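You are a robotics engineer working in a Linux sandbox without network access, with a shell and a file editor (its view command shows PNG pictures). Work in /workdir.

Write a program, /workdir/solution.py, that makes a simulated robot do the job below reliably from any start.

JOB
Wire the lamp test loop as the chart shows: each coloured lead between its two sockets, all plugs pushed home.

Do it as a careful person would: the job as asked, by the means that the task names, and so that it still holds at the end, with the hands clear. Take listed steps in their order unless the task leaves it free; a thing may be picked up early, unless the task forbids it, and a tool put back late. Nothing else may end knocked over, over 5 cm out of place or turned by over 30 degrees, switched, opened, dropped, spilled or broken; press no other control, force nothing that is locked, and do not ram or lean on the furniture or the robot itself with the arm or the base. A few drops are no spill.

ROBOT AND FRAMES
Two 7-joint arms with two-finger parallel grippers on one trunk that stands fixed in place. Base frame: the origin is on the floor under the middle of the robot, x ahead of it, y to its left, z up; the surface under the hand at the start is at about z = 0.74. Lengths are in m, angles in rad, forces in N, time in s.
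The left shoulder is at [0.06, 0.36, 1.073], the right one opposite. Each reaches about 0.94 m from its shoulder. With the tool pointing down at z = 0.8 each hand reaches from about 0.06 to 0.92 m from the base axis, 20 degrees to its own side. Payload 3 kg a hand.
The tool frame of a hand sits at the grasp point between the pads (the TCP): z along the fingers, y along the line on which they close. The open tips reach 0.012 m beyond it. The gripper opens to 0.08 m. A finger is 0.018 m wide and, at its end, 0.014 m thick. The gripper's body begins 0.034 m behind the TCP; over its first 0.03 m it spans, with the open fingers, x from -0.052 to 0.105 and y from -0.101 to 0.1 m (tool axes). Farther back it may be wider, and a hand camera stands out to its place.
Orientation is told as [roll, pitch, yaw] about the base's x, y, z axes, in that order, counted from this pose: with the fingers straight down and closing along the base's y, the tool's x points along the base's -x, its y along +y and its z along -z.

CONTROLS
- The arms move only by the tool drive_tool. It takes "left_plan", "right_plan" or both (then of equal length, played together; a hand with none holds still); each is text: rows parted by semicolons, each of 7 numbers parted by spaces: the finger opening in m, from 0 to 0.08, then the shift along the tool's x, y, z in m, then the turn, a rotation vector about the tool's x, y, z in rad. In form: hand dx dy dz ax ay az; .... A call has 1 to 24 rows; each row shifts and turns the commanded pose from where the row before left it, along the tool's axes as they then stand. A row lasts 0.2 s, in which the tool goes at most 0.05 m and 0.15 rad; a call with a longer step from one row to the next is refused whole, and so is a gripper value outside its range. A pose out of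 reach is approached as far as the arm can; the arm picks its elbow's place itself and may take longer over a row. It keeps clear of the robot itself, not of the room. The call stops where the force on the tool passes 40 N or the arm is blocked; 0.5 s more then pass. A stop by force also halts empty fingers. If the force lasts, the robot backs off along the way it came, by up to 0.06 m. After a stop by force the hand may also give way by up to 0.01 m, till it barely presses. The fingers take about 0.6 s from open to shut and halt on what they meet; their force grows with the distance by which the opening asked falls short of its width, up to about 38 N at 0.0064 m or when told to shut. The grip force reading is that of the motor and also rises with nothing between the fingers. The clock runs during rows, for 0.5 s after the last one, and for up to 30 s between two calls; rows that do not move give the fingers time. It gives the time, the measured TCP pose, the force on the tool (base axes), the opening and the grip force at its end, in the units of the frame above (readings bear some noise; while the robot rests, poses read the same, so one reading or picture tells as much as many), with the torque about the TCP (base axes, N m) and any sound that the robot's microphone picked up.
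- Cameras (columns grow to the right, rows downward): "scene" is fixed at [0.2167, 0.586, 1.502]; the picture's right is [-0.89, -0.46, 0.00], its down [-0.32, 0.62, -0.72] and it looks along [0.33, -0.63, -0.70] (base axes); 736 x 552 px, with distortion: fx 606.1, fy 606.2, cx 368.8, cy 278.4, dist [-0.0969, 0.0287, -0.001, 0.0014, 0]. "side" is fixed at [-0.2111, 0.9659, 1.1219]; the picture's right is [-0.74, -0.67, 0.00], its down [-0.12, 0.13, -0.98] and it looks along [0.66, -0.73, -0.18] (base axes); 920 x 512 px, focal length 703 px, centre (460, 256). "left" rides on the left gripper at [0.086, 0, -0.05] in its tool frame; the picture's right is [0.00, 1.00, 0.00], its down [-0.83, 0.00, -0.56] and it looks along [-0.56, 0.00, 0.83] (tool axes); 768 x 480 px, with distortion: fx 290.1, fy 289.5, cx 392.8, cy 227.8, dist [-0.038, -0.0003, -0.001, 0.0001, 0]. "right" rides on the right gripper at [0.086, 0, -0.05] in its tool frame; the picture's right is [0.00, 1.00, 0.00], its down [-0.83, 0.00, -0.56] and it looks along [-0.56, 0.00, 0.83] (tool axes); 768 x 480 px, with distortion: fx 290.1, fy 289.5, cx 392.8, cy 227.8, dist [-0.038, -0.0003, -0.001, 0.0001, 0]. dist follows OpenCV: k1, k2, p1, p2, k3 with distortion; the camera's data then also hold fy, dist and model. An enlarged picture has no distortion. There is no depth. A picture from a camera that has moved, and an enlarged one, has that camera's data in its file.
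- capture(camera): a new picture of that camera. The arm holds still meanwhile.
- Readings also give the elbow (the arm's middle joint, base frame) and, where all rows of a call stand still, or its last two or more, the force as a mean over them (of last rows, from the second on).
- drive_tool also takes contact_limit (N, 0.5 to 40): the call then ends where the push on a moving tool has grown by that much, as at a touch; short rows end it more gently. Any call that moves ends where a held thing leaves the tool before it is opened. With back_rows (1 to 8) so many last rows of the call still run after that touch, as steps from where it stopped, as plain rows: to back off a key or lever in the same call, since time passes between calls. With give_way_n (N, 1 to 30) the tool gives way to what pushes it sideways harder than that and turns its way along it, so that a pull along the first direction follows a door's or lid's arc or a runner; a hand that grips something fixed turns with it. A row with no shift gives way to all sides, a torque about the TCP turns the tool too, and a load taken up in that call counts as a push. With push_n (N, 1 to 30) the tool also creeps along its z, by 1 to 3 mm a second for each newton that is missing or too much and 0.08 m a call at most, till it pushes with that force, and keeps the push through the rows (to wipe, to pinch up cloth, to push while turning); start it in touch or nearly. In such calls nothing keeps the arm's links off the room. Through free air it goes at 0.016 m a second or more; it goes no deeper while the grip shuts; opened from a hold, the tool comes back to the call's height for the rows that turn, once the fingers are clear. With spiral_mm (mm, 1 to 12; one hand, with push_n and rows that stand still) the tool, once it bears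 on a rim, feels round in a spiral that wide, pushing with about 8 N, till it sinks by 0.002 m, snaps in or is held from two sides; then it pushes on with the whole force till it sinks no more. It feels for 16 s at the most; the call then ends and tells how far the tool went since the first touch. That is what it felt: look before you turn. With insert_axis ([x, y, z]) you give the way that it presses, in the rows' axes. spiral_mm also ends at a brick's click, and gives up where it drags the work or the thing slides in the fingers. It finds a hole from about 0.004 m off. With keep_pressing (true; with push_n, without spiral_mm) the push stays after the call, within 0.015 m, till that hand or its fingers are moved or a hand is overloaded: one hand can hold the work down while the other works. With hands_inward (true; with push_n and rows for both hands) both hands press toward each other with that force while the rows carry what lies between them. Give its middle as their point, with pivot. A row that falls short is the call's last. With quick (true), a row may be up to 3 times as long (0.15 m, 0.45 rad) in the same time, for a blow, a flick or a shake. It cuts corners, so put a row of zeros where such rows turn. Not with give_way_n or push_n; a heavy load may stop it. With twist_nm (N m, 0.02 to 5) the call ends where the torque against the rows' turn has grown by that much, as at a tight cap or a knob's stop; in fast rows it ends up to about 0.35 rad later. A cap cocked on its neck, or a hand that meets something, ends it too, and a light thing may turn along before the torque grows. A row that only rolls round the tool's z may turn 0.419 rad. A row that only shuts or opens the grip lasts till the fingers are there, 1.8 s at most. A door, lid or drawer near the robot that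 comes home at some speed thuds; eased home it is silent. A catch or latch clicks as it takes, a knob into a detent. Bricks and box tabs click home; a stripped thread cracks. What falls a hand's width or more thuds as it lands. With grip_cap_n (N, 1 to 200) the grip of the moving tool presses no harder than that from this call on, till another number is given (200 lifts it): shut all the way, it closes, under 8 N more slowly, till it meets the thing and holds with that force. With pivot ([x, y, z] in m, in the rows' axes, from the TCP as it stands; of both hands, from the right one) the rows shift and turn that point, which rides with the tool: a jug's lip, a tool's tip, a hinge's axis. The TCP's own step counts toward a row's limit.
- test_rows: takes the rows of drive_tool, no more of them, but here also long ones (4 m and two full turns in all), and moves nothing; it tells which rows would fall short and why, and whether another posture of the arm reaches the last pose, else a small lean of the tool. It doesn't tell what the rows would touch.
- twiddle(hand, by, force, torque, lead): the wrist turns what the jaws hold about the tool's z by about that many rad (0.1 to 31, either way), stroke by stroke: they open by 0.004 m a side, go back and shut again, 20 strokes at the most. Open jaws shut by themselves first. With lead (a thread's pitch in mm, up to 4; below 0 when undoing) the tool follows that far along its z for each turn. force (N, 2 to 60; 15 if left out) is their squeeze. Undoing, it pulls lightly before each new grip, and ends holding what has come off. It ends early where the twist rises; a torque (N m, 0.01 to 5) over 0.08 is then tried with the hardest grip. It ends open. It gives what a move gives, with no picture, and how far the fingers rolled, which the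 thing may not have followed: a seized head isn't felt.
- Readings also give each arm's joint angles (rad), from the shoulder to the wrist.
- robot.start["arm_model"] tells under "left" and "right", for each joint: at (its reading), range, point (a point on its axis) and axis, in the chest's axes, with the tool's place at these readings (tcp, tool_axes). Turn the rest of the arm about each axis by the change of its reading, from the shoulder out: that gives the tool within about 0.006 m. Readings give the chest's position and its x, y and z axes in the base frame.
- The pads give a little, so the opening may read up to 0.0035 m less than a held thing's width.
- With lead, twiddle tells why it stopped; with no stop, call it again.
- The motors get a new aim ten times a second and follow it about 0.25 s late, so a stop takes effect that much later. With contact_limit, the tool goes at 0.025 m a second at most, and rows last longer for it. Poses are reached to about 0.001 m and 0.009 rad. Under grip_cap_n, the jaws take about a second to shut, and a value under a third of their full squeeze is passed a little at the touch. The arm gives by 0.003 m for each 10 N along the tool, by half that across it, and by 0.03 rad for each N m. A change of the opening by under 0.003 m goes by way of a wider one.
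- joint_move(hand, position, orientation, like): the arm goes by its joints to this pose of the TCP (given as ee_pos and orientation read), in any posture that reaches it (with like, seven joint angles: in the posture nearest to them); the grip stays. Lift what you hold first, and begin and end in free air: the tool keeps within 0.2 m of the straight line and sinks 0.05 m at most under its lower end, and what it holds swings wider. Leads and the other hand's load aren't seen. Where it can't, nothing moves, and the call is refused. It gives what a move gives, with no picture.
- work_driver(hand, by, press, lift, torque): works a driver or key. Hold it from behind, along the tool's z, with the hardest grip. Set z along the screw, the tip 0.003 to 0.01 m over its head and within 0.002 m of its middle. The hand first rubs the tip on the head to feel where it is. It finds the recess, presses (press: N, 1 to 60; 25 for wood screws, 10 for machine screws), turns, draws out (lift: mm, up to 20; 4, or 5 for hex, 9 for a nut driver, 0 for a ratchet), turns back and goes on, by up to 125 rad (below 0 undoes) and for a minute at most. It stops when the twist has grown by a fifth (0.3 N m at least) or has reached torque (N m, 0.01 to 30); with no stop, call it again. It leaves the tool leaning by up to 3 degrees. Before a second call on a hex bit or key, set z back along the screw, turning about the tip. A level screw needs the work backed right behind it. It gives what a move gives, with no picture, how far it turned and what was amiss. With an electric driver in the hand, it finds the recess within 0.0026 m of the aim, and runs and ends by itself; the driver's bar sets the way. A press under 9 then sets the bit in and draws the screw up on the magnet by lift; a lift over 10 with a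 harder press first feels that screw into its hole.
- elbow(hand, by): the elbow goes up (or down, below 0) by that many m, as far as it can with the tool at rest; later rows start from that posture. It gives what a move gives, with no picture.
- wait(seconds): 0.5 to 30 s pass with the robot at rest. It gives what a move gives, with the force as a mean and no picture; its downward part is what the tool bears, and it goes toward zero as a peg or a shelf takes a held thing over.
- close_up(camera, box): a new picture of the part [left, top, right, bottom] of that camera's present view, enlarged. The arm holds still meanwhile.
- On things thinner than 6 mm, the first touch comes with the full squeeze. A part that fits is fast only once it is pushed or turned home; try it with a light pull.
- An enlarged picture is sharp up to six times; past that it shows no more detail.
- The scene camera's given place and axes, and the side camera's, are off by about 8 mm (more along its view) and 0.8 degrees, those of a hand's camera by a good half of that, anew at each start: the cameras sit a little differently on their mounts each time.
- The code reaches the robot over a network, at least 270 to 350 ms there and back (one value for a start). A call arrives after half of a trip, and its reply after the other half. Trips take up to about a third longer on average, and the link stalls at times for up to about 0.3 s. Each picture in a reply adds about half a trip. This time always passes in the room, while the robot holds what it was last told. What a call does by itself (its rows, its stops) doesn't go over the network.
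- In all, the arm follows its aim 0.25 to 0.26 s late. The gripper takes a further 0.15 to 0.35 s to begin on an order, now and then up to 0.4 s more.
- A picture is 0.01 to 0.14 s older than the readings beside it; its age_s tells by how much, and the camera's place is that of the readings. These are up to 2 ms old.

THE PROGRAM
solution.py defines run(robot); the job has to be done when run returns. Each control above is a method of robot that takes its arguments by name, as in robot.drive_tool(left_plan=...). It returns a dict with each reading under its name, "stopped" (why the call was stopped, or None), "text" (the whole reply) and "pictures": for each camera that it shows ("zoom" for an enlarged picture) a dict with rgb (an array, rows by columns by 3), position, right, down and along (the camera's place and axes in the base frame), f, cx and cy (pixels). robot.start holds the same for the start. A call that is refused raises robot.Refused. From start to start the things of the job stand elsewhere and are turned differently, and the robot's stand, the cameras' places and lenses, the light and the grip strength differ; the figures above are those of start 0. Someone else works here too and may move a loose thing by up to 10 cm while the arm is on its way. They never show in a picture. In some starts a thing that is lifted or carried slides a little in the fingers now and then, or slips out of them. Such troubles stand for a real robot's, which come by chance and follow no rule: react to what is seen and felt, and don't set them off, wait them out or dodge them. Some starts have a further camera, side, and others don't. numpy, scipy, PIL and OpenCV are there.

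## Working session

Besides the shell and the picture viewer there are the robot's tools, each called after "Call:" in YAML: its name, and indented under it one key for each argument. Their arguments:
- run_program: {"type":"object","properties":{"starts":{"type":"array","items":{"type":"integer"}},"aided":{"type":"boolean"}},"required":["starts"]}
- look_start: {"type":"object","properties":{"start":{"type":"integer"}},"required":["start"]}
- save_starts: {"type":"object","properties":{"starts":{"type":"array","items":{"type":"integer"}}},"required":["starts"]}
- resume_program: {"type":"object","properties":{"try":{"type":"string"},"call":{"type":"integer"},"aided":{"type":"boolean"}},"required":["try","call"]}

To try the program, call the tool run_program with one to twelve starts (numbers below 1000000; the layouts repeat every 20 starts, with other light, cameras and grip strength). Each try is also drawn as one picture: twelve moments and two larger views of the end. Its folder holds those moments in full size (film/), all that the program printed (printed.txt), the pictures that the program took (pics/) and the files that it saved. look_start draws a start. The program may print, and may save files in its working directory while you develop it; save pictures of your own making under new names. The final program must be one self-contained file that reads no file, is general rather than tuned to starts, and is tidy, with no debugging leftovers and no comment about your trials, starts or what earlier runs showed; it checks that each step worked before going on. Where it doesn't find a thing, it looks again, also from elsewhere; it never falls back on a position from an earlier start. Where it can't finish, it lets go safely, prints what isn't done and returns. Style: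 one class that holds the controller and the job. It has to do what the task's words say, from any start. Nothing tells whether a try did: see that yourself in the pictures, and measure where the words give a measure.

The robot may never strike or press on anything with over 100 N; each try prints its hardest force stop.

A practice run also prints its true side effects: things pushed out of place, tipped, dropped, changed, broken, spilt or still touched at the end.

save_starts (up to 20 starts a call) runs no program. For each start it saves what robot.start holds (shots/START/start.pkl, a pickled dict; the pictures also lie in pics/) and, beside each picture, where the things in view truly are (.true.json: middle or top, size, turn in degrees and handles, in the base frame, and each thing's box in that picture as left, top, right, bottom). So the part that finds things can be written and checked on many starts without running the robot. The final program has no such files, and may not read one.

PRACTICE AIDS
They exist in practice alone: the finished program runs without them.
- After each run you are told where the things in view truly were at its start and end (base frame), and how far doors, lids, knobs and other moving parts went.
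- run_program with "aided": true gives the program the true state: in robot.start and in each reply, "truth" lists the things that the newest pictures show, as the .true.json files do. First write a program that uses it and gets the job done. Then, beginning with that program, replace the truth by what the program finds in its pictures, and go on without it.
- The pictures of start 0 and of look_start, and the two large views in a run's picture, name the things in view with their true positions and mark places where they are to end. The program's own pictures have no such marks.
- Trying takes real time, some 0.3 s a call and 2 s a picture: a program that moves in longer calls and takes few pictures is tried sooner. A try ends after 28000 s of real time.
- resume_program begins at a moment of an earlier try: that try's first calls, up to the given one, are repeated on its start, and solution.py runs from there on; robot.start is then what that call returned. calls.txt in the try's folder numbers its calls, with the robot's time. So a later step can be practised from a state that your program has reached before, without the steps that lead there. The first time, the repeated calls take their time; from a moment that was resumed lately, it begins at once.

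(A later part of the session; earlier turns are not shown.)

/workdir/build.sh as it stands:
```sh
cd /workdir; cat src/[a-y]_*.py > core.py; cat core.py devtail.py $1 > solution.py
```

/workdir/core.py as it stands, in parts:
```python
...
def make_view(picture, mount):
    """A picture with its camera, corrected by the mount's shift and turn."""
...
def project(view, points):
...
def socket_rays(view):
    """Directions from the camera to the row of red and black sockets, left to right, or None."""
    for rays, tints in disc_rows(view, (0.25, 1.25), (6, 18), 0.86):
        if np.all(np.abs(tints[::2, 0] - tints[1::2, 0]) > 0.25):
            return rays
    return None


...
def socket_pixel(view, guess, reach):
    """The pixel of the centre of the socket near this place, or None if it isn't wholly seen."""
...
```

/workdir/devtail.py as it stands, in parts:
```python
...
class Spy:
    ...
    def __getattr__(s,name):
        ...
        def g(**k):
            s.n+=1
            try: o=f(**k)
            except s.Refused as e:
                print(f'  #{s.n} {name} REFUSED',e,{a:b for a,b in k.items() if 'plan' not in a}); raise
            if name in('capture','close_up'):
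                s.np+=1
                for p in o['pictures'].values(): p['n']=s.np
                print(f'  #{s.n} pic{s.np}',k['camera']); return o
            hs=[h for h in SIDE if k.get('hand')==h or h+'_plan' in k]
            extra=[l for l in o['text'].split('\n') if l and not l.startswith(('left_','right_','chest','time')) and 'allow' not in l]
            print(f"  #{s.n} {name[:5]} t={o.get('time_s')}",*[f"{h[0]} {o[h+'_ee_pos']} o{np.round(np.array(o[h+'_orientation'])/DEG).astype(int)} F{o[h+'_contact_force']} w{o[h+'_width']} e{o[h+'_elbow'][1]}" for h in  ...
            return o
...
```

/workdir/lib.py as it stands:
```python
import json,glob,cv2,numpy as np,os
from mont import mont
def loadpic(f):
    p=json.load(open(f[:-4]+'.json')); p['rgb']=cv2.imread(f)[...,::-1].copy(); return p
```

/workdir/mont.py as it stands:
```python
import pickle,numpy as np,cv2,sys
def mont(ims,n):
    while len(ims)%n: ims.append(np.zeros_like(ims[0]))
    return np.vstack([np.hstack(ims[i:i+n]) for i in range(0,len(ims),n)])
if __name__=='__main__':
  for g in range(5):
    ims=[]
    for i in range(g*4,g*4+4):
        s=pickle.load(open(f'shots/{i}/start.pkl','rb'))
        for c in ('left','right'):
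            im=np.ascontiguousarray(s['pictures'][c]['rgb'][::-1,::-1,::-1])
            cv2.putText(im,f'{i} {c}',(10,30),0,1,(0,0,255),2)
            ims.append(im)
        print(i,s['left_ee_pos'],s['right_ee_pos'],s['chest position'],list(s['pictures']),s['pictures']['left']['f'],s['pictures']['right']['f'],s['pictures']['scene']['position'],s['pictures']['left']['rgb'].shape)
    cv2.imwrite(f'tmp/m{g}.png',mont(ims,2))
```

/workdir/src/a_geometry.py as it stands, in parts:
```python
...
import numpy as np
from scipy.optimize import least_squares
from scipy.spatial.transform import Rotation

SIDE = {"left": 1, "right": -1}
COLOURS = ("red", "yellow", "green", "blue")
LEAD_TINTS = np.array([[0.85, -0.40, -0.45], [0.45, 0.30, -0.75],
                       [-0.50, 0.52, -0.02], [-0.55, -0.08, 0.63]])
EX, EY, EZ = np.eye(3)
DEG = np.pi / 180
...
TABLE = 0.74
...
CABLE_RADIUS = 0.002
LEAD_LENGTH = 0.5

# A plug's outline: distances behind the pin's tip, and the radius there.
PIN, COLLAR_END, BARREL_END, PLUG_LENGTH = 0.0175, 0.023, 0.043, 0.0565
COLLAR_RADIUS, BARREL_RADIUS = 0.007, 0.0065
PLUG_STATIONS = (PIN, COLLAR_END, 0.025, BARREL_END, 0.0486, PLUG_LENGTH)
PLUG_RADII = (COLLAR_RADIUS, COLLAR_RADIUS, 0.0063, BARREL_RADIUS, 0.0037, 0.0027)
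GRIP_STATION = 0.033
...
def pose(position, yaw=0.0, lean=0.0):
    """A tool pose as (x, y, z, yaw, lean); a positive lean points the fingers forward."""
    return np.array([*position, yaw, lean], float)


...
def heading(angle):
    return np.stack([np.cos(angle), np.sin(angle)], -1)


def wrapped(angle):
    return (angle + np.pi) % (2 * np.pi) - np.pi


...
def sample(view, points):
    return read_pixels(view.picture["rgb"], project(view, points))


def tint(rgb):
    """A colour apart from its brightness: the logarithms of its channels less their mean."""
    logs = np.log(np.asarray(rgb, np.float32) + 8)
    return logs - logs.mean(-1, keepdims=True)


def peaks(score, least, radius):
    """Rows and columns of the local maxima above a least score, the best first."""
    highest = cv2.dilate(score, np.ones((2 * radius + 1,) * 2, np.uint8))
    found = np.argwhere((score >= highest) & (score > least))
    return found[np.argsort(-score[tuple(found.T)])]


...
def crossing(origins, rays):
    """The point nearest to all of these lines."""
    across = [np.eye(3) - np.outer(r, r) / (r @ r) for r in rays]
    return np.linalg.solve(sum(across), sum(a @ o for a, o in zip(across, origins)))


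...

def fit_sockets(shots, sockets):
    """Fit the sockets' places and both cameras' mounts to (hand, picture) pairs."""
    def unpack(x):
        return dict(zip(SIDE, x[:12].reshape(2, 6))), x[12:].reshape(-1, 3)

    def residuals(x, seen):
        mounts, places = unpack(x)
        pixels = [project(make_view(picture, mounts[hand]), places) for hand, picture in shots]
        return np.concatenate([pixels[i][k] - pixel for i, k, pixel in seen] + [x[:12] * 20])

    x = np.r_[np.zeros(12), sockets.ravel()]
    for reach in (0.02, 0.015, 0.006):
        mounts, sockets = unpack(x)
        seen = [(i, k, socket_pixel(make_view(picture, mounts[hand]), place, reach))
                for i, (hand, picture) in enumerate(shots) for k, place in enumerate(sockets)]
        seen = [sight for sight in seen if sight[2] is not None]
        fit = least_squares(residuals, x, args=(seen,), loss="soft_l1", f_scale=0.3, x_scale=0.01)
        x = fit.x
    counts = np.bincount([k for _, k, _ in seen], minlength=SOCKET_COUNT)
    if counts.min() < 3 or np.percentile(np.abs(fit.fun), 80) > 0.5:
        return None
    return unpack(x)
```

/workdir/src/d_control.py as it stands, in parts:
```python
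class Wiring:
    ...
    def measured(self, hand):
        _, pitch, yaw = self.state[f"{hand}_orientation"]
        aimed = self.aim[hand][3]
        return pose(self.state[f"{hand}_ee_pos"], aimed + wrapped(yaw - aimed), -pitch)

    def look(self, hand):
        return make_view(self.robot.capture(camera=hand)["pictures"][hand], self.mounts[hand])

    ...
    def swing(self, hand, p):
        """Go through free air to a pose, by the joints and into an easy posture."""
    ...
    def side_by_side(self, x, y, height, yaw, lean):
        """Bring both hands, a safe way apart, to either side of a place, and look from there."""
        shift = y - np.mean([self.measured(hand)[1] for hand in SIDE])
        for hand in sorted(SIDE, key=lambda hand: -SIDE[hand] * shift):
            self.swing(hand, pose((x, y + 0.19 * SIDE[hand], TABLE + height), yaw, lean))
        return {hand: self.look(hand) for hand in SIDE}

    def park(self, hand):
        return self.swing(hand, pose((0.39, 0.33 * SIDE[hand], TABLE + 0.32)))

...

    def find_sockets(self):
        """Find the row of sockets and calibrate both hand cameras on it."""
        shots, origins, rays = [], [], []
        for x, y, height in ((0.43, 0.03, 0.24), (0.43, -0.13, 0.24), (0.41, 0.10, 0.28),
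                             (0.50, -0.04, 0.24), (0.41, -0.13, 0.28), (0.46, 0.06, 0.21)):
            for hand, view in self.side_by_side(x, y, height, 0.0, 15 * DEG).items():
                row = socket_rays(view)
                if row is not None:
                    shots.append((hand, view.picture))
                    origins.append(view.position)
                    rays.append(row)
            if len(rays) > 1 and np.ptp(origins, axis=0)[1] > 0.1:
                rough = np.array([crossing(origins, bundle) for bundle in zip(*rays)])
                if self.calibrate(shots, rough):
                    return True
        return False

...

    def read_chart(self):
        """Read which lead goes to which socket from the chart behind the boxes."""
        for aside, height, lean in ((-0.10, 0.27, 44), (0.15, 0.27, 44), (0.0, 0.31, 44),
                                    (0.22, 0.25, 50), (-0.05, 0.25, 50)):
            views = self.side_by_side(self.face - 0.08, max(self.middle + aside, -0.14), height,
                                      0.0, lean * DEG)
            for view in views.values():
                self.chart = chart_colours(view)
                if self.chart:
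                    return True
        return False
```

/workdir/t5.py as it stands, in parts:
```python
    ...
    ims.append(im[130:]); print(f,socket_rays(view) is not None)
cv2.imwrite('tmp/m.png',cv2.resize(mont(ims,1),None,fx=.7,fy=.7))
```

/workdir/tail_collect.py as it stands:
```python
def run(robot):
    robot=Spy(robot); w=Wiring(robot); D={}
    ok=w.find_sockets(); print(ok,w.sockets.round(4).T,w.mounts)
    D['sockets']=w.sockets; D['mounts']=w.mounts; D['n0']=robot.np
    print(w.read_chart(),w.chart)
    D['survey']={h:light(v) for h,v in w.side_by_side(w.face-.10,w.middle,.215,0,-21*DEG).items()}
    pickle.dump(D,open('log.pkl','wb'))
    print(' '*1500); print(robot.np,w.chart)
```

```bash
cd /workdir; grep -v pic runs/008_start33/printed.txt | head -16 | cut -c1-200; ls runs/008_start33/pics | head -12; cat > t6.py <<'E'
import pickle,glob
from core import *
from lib import loadpic
np.set_printoptions(precision=2,suppress=True,linewidth=200)
import sys
r=sys.argv[1]
D=pickle.load(open(f'runs/{r}/log.pkl','rb'))
for n in range(1,min(D['n0'],14)+1):
    f=glob.glob(f'runs/{r}/pics/{n:03d}_*.png')[0]; h=f.split('_')[-1][:-4]; p=loadpic(f)
    v=make_view(p,D['mounts'][h])
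    o=[]
    for s in D['sockets']:
        q=socket_pixel(v,s,.006); o.append('   --   ' if q is None else str(q-project(v,s)))
    print(n,h,socket_rays(v) is not None,*o)
E
python3 t6.py 008_start33
```

```text
  #1 joint t=2.6 r [0.4302, -0.1597, 0.9802] o[  0 -15   0] F[-0.3, 0.6, 0.5] w0.0801 e-0.3599   
  #2 joint t=4.4 l [0.4304, 0.2201, 0.9805] o[  0 -15   0] F[-0.2, 0.5, -0.1] w0.08 e0.3635   
  #5 joint t=7.6 r [0.4299, -0.32, 0.98] o[  0 -15   0] F[-0.7, 0.1, 0.0] w0.0801 e-0.3701   
  #6 joint t=9.3 l [0.4298, 0.0597, 0.9798] o[  0 -15   0] F[0.6, 0.3, 0.5] w0.08 e0.3374   
  #9 joint t=12.7 l [0.4804, 0.1947, 0.9002] o[  0 -15  45] F[-0.5, 0.6, -0.5] w0.08 e0.3249   
  #10 joint t=14.9 r [0.48, -0.1853, 0.8996] o[  0 -15  45] F[0.1, 0.0, -0.1] w0.0801 e-0.3288   
  #13 joint t=19.4 r [0.5306, -0.2048, 0.8696] o[  0 -22   0] F[-0.4, -0.1, 0.0] w0.0801 e-0.3296   
  #14 joint t=21.0 l [0.5306, 0.1743, 0.8702] o[  0 -22   0] F[0.0, 0.0, -0.1] w0.08 e0.3165   
  #17 joint t=25.8 l [0.4804, 0.2243, 0.9001] o[  0 -15 -45] F[0.2, -0.6, 0.7] w0.08 e0.3335   
  #18 joint t=27.5 r [0.4806, -0.155, 0.9002] o[  0 -15 -45] F[0.2, 0.0, 0.4] w0.0801 e-0.311   
  #21 joint t=31.4 r [0.5004, -0.1753, 0.89] o[ 0 12  0] F[0.7, -0.3, -0.5] w0.0801 e-0.3125   
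  #22 joint t=33.9 l [0.5003, 0.2049, 0.8898] o[ 0 12  0] F[0.2, 0.3, 0.7] w0.08 e0.3242   
  #25 joint t=38.1 l [0.4098, 0.2899, 1.0198] o[  0 -15   0] F[0.0, -0.1, -0.1] w0.08 e0.3609   
  #26 joint t=40.0 r [0.4095, -0.09, 1.0197] o[  0 -15   0] F[-0.3, 0.9, -0.8] w0.0801 e-0.3665   
  #29 joint t=44.5 r [0.477, -0.1839, 0.8995] o[  0 -15  45] F[-0.9, -0.4, -1.2] w0.0801 e-0.3271   
  #30 joint t=47.4 l [0.4768, 0.1953, 0.9002] o[  0 -15  45] F[-0.3, -0.6, -0.3] w0.08 e0.3295   
000_left.json
000_left.png
000_right.json
000_right.png
000_scene.json
000_scene.png
000_side.json
000_side.png
003_left.json
003_left.png
004_right.json
004_right.pngTraceback (most recent call last):
  File "/workdir/t6.py", line 9, in <module>
    f=glob.glob(f'runs/{r}/pics/{n:03d}_*.png')[0]; h=f.split('_')[-1][:-4]; p=loadpic(f)
      ~~~~~~~~~~~~~~~~~~~~~~~~~~~~~~~~~~~~~~~~~^^^
IndexError: list index out of range
```

```bash
cd /workdir && python3 - <<'E'
s=open('src/a_geometry.py').read()
s=s.replace('''def fit_sockets(shots, sockets):
    """Fit the sockets' places and both cameras' mounts to (hand, picture) pairs."""''','''def fit_sockets(shots, guesses):
    """Fit both cameras' mounts and the sockets' places to (hand, picture) pairs, or None."""''')
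a=s.index('    x = np.r_[np.zeros(12), sockets.ravel()]'); b=s.index('    counts = np.bincount')
s=s[:a]+'''    x = np.r_[np.zeros(12), np.mean(list(guesses.values()), 0).ravel()]
    for reach in (0.02, 0.006):
        mounts = unpack(x)[0]
        seen = [(i, k, socket_pixel(make_view(picture, mounts[hand]), place, reach))
                for i, (hand, picture) in enumerate(shots) for k, place in enumerate(guesses[hand])]
        seen = [sight for sight in seen if sight[2] is not None]
        fit = least_squares(residuals, x, args=(seen,), loss="soft_l1", f_scale=0.3, x_scale=0.01)
        x, guesses = fit.x, dict.fromkeys(SIDE, unpack(fit.x)[1])
'''+s[b:]
s=s.replace('''SIDE = {"left": 1, "right": -1}
''','''SIDE = {"left": 1, "right": -1}
OTHER = {"left": "right", "right": "left"}
''')
open('src/a_geometry.py','w').write(s)
s=open('src/d_control.py').read()
a=s.index('        shift = y - np.mean('); b=s.index('        return {hand: self.look(hand) for hand in SIDE}')
s=s[:a]+'''        goals = {hand: pose((x, y + 0.19 * side, TABLE + height), yaw, lean)
                 for hand, side in SIDE.items()}
        for hand in sorted(SIDE, key=lambda h: SIDE[h] * (self.measured(OTHER[h]) - goals[h])[1]):
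            self.swing(hand, goals[hand])
'''+s[b:]
a=s.index('    def find_sockets'); b=s.index('    def read_chart')
s=s[:a]+'''    def sight_sockets(self, hand, shots):
        """Where one hand's uncalibrated camera puts the sockets, or None; adds to the shots."""
        self.park(OTHER[hand])
        origins, rays = [], []
        for x, y, height in ((0.43, 0.06, 0.24), (0.43, -0.06, 0.24), (0.40, 0.0, 0.29),
                             (0.52, 0.0, 0.24), (0.43, 0.16, 0.22), (0.46, 0.10, 0.28)):
            self.swing(hand, pose((x, y * SIDE[hand] - 0.02, TABLE + height), 0.0, 15 * DEG))
            view = self.look(hand)
            row = socket_rays(view)
            if row is not None:
                shots.append((hand, view.picture))
                origins.append(view.position)
                rays.append(row)
            if len(rays) == 2:
                self.park(hand)
                return np.array([crossing(origins, pair) for pair in zip(*rays)])
        return None

    def find_sockets(self):
        """Find the row of sockets and calibrate both hand cameras on it."""
        shots = []
        guesses = {hand: self.sight_sockets(hand, shots) for hand in SIDE}
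        found = [places for places in guesses.values() if places is not None]
        if not found:
            return False
        guesses = {hand: found[0] if places is None else places for hand, places in guesses.items()}
        x, y, _ = np.mean(found, (0, 1))
        for lift in (0.0, 0.02, 0.04):
            for back, aside, height, yaw, lean in (
                    (0.12, 0.02, 0.16, 45, 15), (0.07, 0.0, 0.13, 0, 22),
                    (0.12, 0.05, 0.16, -45, 15), (0.10, 0.03, 0.15, 0, -12)):
                views = self.side_by_side(x - back, y + aside, height + lift, yaw * DEG, lean * DEG)
                shots += [(hand, view.picture) for hand, view in views.items()]
            fit = fit_sockets(shots, guesses)
            if fit:
                self.mounts, self.sockets = fit
                self.face, self.middle = self.sockets[:, 0].min(), self.sockets[:, 1].mean()
                return True
        return False

'''+s[b:]
open('src/d_control.py','w').write(s)
s=open('devtail.py').read()
s=s.replace("                s.np+=1\n","                s.np=s.n\n").replace("pic{s.np}","pic")
open('devtail.py','w').write(s)
E
cat >> lib.py <<'E'
import pickle
def rundir(r):
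    r=str(r)
    if os.path.isdir(f'runs/{r}'): return f'runs/{r}'
    a,b=r.split('/'); return f'runs/{int(a):03d}_start{b}'
def heavy(v,r):
    if 'rgb' not in v.picture:
        f=glob.glob(f"{rundir(r)}/pics/{v.picture['n']:03d}_*.png")[0]; v.picture['rgb']=cv2.imread(f)[...,::-1].copy()
    return v
def old_surveys():
    out={}
    for d in sorted(glob.glob('runs/008_*')):
        D=pickle.load(open(d+'/log.pkl','rb'))
        for v in D['survey'].values(): v.picture['n']=v.picture['n']*2+(v.picture['n']%2); heavy(v,d[5:])
        out[d[5:]]=(D['sockets'],list(D['survey'].values()))
    for r in ('007_start10','007_start16'):
        D=pickle.load(open(f'runs/{r}/log.pkl','rb')); out[r]=(D['sockets'],D['survey'])
    return out
E
cat > t6.py <<'E'
from core import *
from lib import *
np.set_printoptions(precision=2,suppress=True,linewidth=200)
ims=[]
for r,(S,V) in old_surveys().items():
    face=S[:,0].min(); yc=S[:,1].mean()
    X,Y=np.meshgrid(face+.02-np.arange(330)*.001,yc+.5-np.arange(1000)*.001,indexing='ij')
    P=np.stack([X,Y,np.full_like(X,.746)],-1)
    m=[sample(v,P) for v in V]
    im=np.where((Y>yc)[...,None],*m).astype(np.uint8)[...,::-1].copy(); cv2.putText(im,r,(400,320),0,.7,(255,0,255),2)
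    if r<'008': continue
    ims.append(cv2.resize(im,None,fx=.8,fy=.8,interpolation=cv2.INTER_AREA))
    T=json.load(open(glob.glob(f'shots/{int(r[9:])%20}/pics/000_scene.true.json')[0]))['things']
    for v,a in zip(V,m):
        tb=np.median(tint(a[40:250][a[40:250].any(-1)]),0)
        o=[]
        for c in COLOURS:
            ps=np.array([t['centre'] for t in T if t['name']==c+' banana plug'])
            o.append((tint(sample(v,ps[None]))[0]-tb).mean(0) if len(ps) else '')
        print(r,tb,*o)
cv2.imwrite('tmp/m.png',mont(ims,2))
E
python3 t6.py
```

```text
Traceback (most recent call last):
  File "/workdir/t6.py", line 5, in <module>
    for r,(S,V) in old_surveys().items():
                   ~~~~~~~~~~~^^
  File "/workdir/lib.py", line 18, in old_surveys
    for v in D['survey'].values(): v.picture['n']=v.picture['n']*2+(v.picture['n']%2); heavy(v,d[5:])
                                                                                       ~~~~~^^^^^^^^^
  File "/workdir/lib.py", line 12, in heavy
    f=glob.glob(f"{rundir(r)}/pics/{v.picture['n']:03d}_*.png")[0]; v.picture['rgb']=cv2.imread(f)[...,::-1].copy()
      ~~~~~~~~~~~~~~~~~~~~~~~~~~~~~~~~~~~~~~~~~~~~~~~~~~~~~~~~~^^^
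IndexError: list index out of range
```

View /workdir/tmp/m.png

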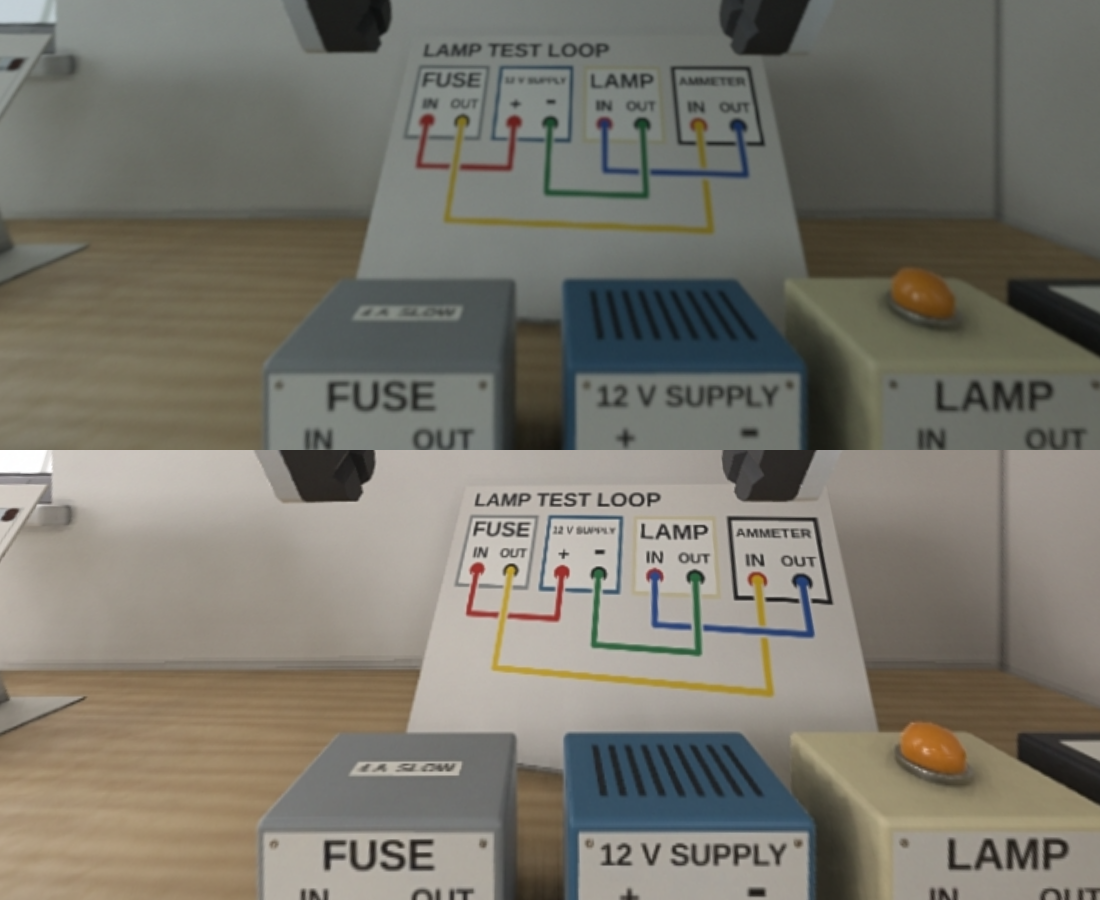

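```bash
cd /workdir && ls runs/008_start23/pics/*.png | xargs -n1 basename | tr '\n' ' '; tail -5 runs/008_start23/calls.txt | cut -c1-200
```

```text
000_left.png 000_right.png 000_scene.png 000_side.png 003_left.png 004_right.png 008_left.png 009_right.png 013_left.png 014_right.png 018_left.png 019_right.png 023_left.png 024_right.png 028_left.png 029_right.png 033_left.png 034_right.png 038_left.png 039_right.png 28 43.6 s capture
29 47.2 s joint_move
30 50.3 s joint_move
31 50.7 s capture
32 51.3 s capture
```

```bash
cd /workdir && sed -i 's/s.np=s.n$/s.np+=1/; s/#{s.n} pic/#{s.n} pic{s.np}/' devtail.py && python3 - <<'E'
s=open('lib.py').read()
s=s.replace('''f=glob.glob(f"{rundir(r)}/pics/{v.picture['n']:03d}_*.png")[0];''','''f=picfile(r,v.picture['n']);''')
s=s.replace("v.picture['n']=v.picture['n']*2+(v.picture['n']%2); ","")
s+='''def picfile(r,n):
    fs=[f for f in glob.glob(f"{rundir(r)}/pics/*.png") if not os.path.basename(f).startswith('000')]
    return sorted(fs,key=lambda f:int(os.path.basename(f).split('_')[0]))[n-1]
'''
open('lib.py','w').write(s)
E
cat > show.py <<'E'
import sys
from lib import *
# show.py run/start ncols scale picnumbers...
r=sys.argv[1]; n=int(sys.argv[2]); sc=float(sys.argv[3]); ims=[]
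for k in sys.argv[4:]:
    if '/' in k: r=k; continue
    f=picfile(r,int(k)); im=cv2.imread(f)
    if 'scene' not in f and 'side' not in f: im=im[::-1,::-1]
    c=np.zeros((480,768,3),np.uint8); s=min(768/im.shape[1],480/im.shape[0]); im=cv2.resize(im,None,fx=s,fy=s); c[:im.shape[0],:im.shape[1]]=im[:480,:768]
    im=cv2.resize(c,None,fx=sc,fy=sc,interpolation=cv2.INTER_AREA)
    cv2.putText(im,f'{r} {k}',(5,18),0,.6,(255,0,255),2); ims.append(im)
cv2.imwrite('tmp/m.png',mont(ims,n))
E
python3 t6.py
```

```text
008_start23 [ 0.2   0.05 -0.25] [ 0.48 -0.34 -0.15] [ 0.33  0.3  -0.64] [-0.42  0.25  0.17] [-0.6  -0.09  0.69]
008_start23 [ 0.24  0.05 -0.28] [ 0.44 -0.31 -0.13] [ 0.11  0.13 -0.23] [-0.44  0.28  0.16] [-0.54 -0.09  0.63]
008_start26 [ 0.22  0.04 -0.26] [ 0.46 -0.34 -0.12] [ 0.29  0.27 -0.56] [-0.49  0.33  0.16] [-0.61 -0.08  0.69]
008_start26 [ 0.23  0.04 -0.27] [ 0.45 -0.34 -0.11] [ 0.19  0.19 -0.38] [-0.45  0.27  0.19] [-0.47 -0.09  0.57]
008_start31 [ 0.23  0.04 -0.27] [ 0.51 -0.35 -0.16] [ 0.3   0.29 -0.58] [-0.42  0.26  0.16] [-0.6  -0.08  0.69]
008_start31 [ 0.27  0.03 -0.3 ] [ 0.39 -0.3  -0.08] [ 0.19  0.17 -0.36] [-0.42  0.24  0.19] [-0.43 -0.1   0.53]
008_start32 [ 0.22  0.04 -0.26] [ 0.38 -0.3  -0.09] [ 0.3   0.28 -0.59] [-0.48  0.31  0.17] [-0.59 -0.09  0.68]
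008_start32 [ 0.18  0.06 -0.24] [ 0.4  -0.31 -0.09] [ 0.18  0.18 -0.36] [-0.46  0.27  0.19] [-0.46 -0.1   0.56]
008_start33 [ 0.19  0.04 -0.23] [ 0.35 -0.3  -0.05] [ 0.33  0.3  -0.63] [-0.44  0.26  0.18] [-0.61 -0.08  0.69]
008_start33 [ 0.23  0.04 -0.28] [ 0.47 -0.34 -0.13] [ 0.17  0.18 -0.35] [-0.48  0.29  0.18] [-0.47 -0.1   0.56]
008_start38 [ 0.2   0.04 -0.24] [ 0.3  -0.28 -0.02] [ 0.27  0.27 -0.54] [-0.49  0.33  0.17] [-0.6  -0.09  0.68]
008_start38 [ 0.22  0.04 -0.26] [ 0.46 -0.33 -0.13] [ 0.22  0.21 -0.43] [-0.39  0.19  0.2 ] [-0.49 -0.09  0.58]
```

View /workdir/tmp/m.png

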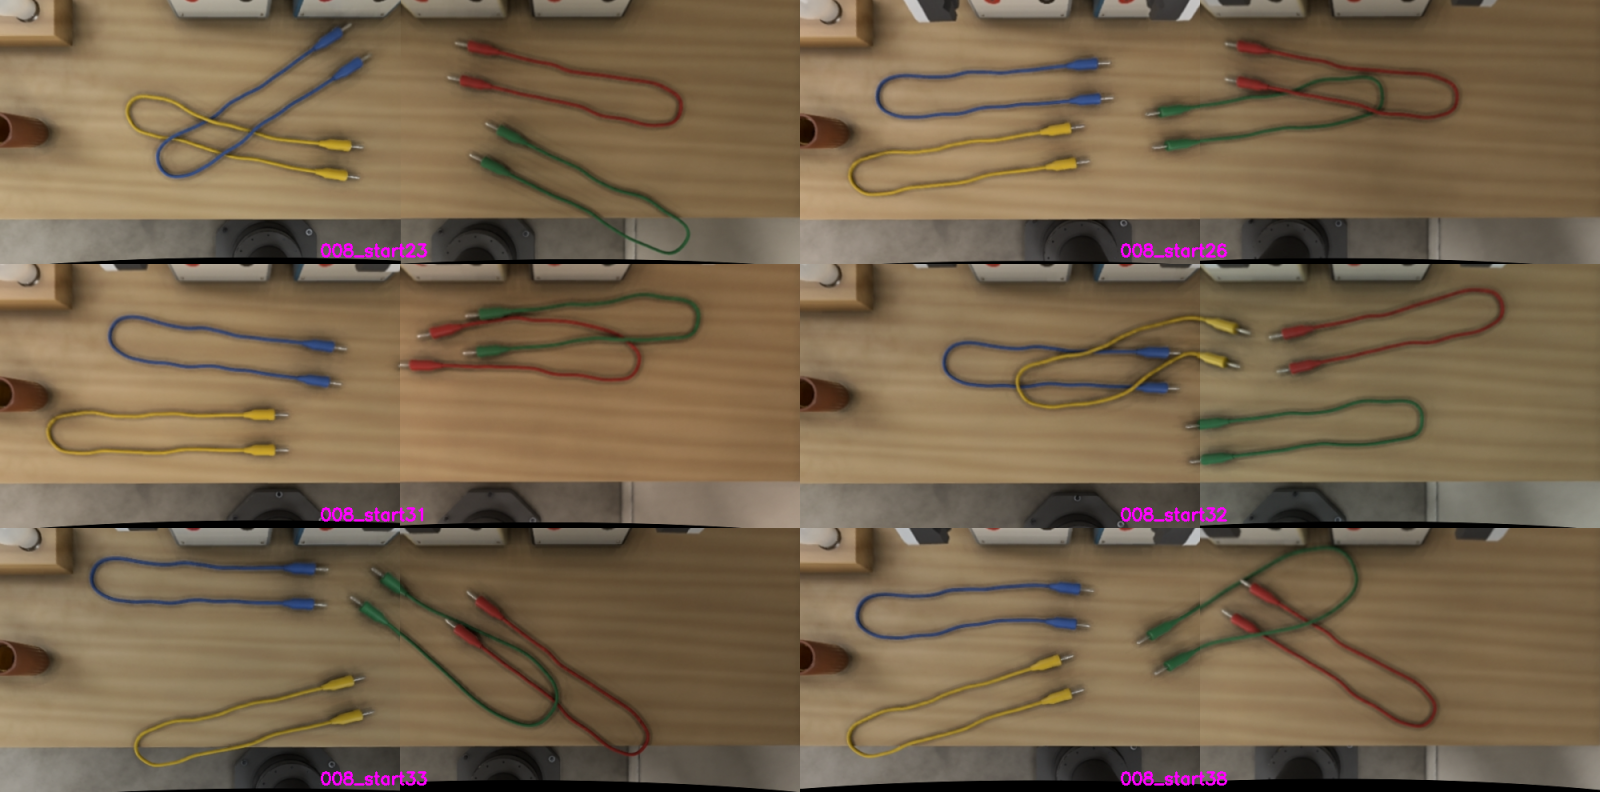

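```bash
cd /workdir && cat > src/c_leads.py <<'E'


# ---------------------------------------------------------------- leads on the table

def lead_masks(image, ground):
    """For each lead, how surely each pixel has its colour rather than the ground's or a grey."""
    def apart(tints):
        return tints - np.clip(tints @ ground / (ground @ ground + 1e-3), 0, 1)[..., None] * ground

    offset, masks = apart(tint(image)), {}
    length = np.linalg.norm(offset, axis=-1) + 1e-6
    for colour, lead in zip(COLOURS, apart(LEAD_TINTS)):
        share = offset @ lead / (lead @ lead)
        likeness = share * np.linalg.norm(lead) / length
        masks[colour] = np.float32(ramp(share, 0.2, 0.5) * ramp(likeness, 0.75, 0.9))
    return masks


def table_map(view, low, high):
    """A view laid flat on the table between two corners; rows run along x, columns along y."""
    x, y = np.meshgrid(*(np.arange(a, b, CELL) for a, b in zip(low, high)), indexing="ij")
    grid = np.stack([x, y, np.full_like(x, TABLE + BARREL_RADIUS)], -1)
    image = sample(view, grid)
    seen = cv2.erode(np.uint8(image.any(-1)), np.ones((5, 5))) > 0
    ground = np.median(tint(image[seen]), 0) if seen.any() else np.zeros(3)
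    bare = np.linalg.norm(tint(image) - ground, axis=-1) < 0.14
    return SimpleNamespace(origin=np.array(low), camera=view.position, seen=seen, bare=bare & seen,
                           masks={c: mask * seen for c, mask in lead_masks(image, ground).items()})


def map_values(image, origin, places):
    """A map's values at an array of (x, y) places."""
    cells = np.moveaxis((np.asarray(places) - origin) / CELL, -1, 0)
    return map_coordinates(image, cells, order=1)


def plug_template(camera, yaw):
    """Weights that match a lying plug; the camera's place is counted from the barrel's middle."""
    half, fine = 36, 4
    around = heading(np.arange(16) * np.pi / 8)
    ring = around[:, :1] * [-np.sin(yaw), np.cos(yaw), 0] + around[:, 1:] * EZ
    rings = np.array([(GRIP_STATION - station) * np.r_[heading(yaw), 0] + radius * ring
                      for station, radius in zip(PLUG_STATIONS, PLUG_RADII)])
    flat = camera + (rings - camera) * camera[2] / (camera[2] - rings[..., 2:])
    corners = np.int32((flat[..., 1::-1] / CELL + half + 0.5) * fine)
    canvas = np.zeros(((2 * half + 1) * fine,) * 2, np.uint8)
    for pair in zip(corners, corners[1:]):
        cv2.fillConvexPoly(canvas, cv2.convexHull(np.vstack(pair)), 255)
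    inside = np.float32(cv2.resize(canvas, None, fx=1 / fine, fy=1 / fine,
                                   interpolation=cv2.INTER_AREA))
    border = cv2.dilate(inside, cv2.getStructuringElement(cv2.MORPH_ELLIPSE, (9, 9))) - inside
    return inside / inside.sum() - 0.7 * border / border.sum()


def fit_plug(flat, colour, place):
    """The plug of this colour that best fits a map near a place."""
    span = np.arange(-46, 47) * CELL
    patch = map_values(flat.masks[colour], flat.origin,
                       place + np.stack(np.meshgrid(span, span, indexing="ij"), -1))
    camera = flat.camera - [*place, TABLE + BARREL_RADIUS]

    def match(yaw):
        scores = cv2.matchTemplate(patch, plug_template(camera, yaw), cv2.TM_CCORR)
        cell = np.array(np.unravel_index(scores.argmax(), scores.shape))
        return SimpleNamespace(colour=colour, place=place + (cell - len(scores) // 2) * CELL,
                               yaw=wrapped(yaw), score=scores.max(),
                               slant=np.hypot(*camera[:2]) / camera[2])

    rough = max(map(match, np.arange(0, 360, 12) * DEG), key=lambda plug: plug.score)
    return max(map(match, rough.yaw + np.arange(-8, 9, 2) * DEG), key=lambda plug: plug.score)


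def find_plugs(flats, colour):
    """The plugs of a colour that these maps show, the clearest first."""
    sightings = [fit_plug(flat, colour, flat.origin + cell * CELL) for flat in flats
                 for cell in peaks(cv2.GaussianBlur(flat.masks[colour], None, 5), 0.6, 7)[:8]]
    plugs = []
    for plug in sorted(sightings, key=lambda plug: 0.15 * plug.slant - plug.score):
        if plug.score > 0.62 and all(np.linalg.norm(plug.place - other.place) > 0.012
                                     for other in plugs):
            plugs.append(plug)
    return plugs


def trace_cable(mask, origin, start, yaw):
    """Points, a step apart, along the cable that leaves a place in this direction."""
    ridge = cv2.GaussianBlur(mask, None, 1.5)
    turns = np.array([-21, -14, -7, 0, 7, 14, 21]) * DEG
    paths, yaws, scores, gaps = np.array([[start]]), np.array([yaw]), np.zeros(1), np.zeros(1)
    best, best_score = paths[0], 0.0
    for _ in range(int(LEAD_LENGTH / CABLE_STEP)):
        parents = np.repeat(np.arange(len(paths)), len(turns))
        turn = np.tile(turns, len(paths))
        yaws = yaws[parents] + turn
        ends = paths[parents, -1] + CABLE_STEP * heading(yaws)
        values = map_values(ridge, origin, ends)
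        scores = scores[parents] + values - 0.25 - 2 * turn ** 2
        gaps = np.where(values < 0.25, gaps[parents] + 1, 0)
        order = [i for i in np.argsort(-scores) if gaps[i] < 7]
        if not order:
            break
        states = np.round(np.c_[ends / 0.002, yaws / (7 * DEG)])[order]
        keep = np.array(order)[np.sort(np.unique(states, axis=0, return_index=True)[1])[:40]]
        paths = np.concatenate([paths[parents[keep]], ends[keep, None]], 1)
        yaws, scores, gaps = yaws[keep], scores[keep], gaps[keep]
        if scores[0] > best_score:
            best, best_score = paths[0], scores[0]
    return best


def front_edge(flats):
    """The x at which the table ends toward the robot, or at which the maps do."""
    seen = sum(flat.seen.sum(1) for flat in flats)
    share = sum(flat.bare.sum(1) for flat in flats) / np.maximum(seen, 1)
    return flats[0].origin[0] + CELL * np.cumsum(share - 0.5).argmin()
E
python3 - <<'E'
s=open('/workdir/src/a_geometry.py').read()
s=s.replace("from scipy.optimize","from scipy.ndimage import map_coordinates\nfrom scipy.optimize")
s=s.replace('''LEAD_TINTS = np.array([[0.85, -0.40, -0.45], [0.45, 0.30, -0.75],
                       [-0.50, 0.52, -0.02], [-0.55, -0.08, 0.63]])''','''LEAD_TINTS = np.array([[0.70, -0.30, -0.40], [0.50, 0.31, -0.81],
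                       [-0.28, 0.34, -0.06], [-0.38, -0.05, 0.43]])''')
s=s.replace("LEAD_LENGTH = 0.5\n","LEAD_LENGTH = 0.5\nCELL = 0.001\nCABLE_STEP = 0.005\n")
s=s.replace('''def peaks(score''','''def ramp(value, low, high):
    return np.clip((value - low) / (high - low), 0, 1)


def peaks(score''')
open('/workdir/src/a_geometry.py','w').write(s)
E
bash build.sh tail_collect.py
cat >> lib.py <<'E'
BGR=dict(red=(60,60,255),yellow=(0,255,255),green=(60,255,60),blue=(255,160,60))
def topview(V,face,yc,dx=.03,h=350,wd=900):
    import core
    X,Y=np.meshgrid(face+dx-np.arange(h)*.001,yc+wd/2000-np.arange(wd)*.001,indexing='ij')
    P=np.stack([X,Y,np.full_like(X,.746)],-1)
    m=[core.sample(v,P) for v in V]
    im=np.where((Y>yc)[...,None],m[0],m[-1]).astype(np.uint8)[...,::-1].copy()
    px=lambda p:(int(round((yc+wd/2000-p[1])*1000)),int(round((face+dx-p[0])*1000)))
    return im,px
def drawplug(im,px,p):
    import core
    cv2.line(im,px(p.place),px(p.place+.045*core.heading(p.yaw)),(255,255,255),1); cv2.circle(im,px(p.place),2,(255,255,255),-1)
    cv2.putText(im,f'{p.score:.2f}'[1:],px(p.place+[.01,0]),0,.45,BGR[p.colour],1)
    for q in getattr(p,'cable',[])[::2]: cv2.circle(im,px(q),1,(255,255,255),-1)
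E
cat > t6.py <<'E'
from core import *
from lib import *
import time
np.set_printoptions(precision=2,suppress=True,linewidth=200)
ims=[]
for r,(S,V) in old_surveys().items():
    face=S[:,0].min(); yc=S[:,1].mean(); t=time.time()
    flats=[table_map(v,(face-.31,yc-.43),(face,yc+.43)) for v in V]; t1=time.time()-t
    im,px=topview(V,face,yc)
    mk=np.zeros_like(im)
    for c in COLOURS:
        m=np.maximum(*[f.masks[c] for f in flats])
        mk[30:340,20:880]=np.maximum(mk[30:340,20:880],(m[:310,:860][::-1,::-1,None]*BGR[c]).astype(np.uint8))
        for i,p in enumerate(find_plugs(flats,c)):
            cab=trace_cable(m,flats[0].origin,p.place-.025*heading(p.yaw),p.yaw+np.pi)
            if i==0: p.cable=cab
            print(len(cab),end=' ')
            drawplug(im,px,p)
    print(r,round(face-front_edge(flats),3),round(t1,2),round(time.time()-t,2))
    if r[-2:] in('31','32','33'): ims+= [im,mk]
cv2.imwrite('tmp/m.png',mont(ims,2))
E
python3 t6.py
```

```text
101 101 101 101 101 101 101 101 008_start23 0.254 0.13 0.81
101 101 47 49 101 101 101 101 008_start26 0.254 0.11 0.77
101 101 47 47 101 101 101 101 008_start31 0.253 0.11 0.73
101 101 101 101 101 101 100 101 008_start32 0.254 0.13 0.85
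101 101 101 101 101 101 101 101 008_start33 0.254 0.11 0.84
101 101 46 48 101 101 101 101 008_start38 0.253 0.11 0.84
101 101 101 101 101 101 101 101 007_start10 0.252 0.11 0.83
101 101 101 101 48 29 101 101 007_start16 0.252 0.1 0.74
```

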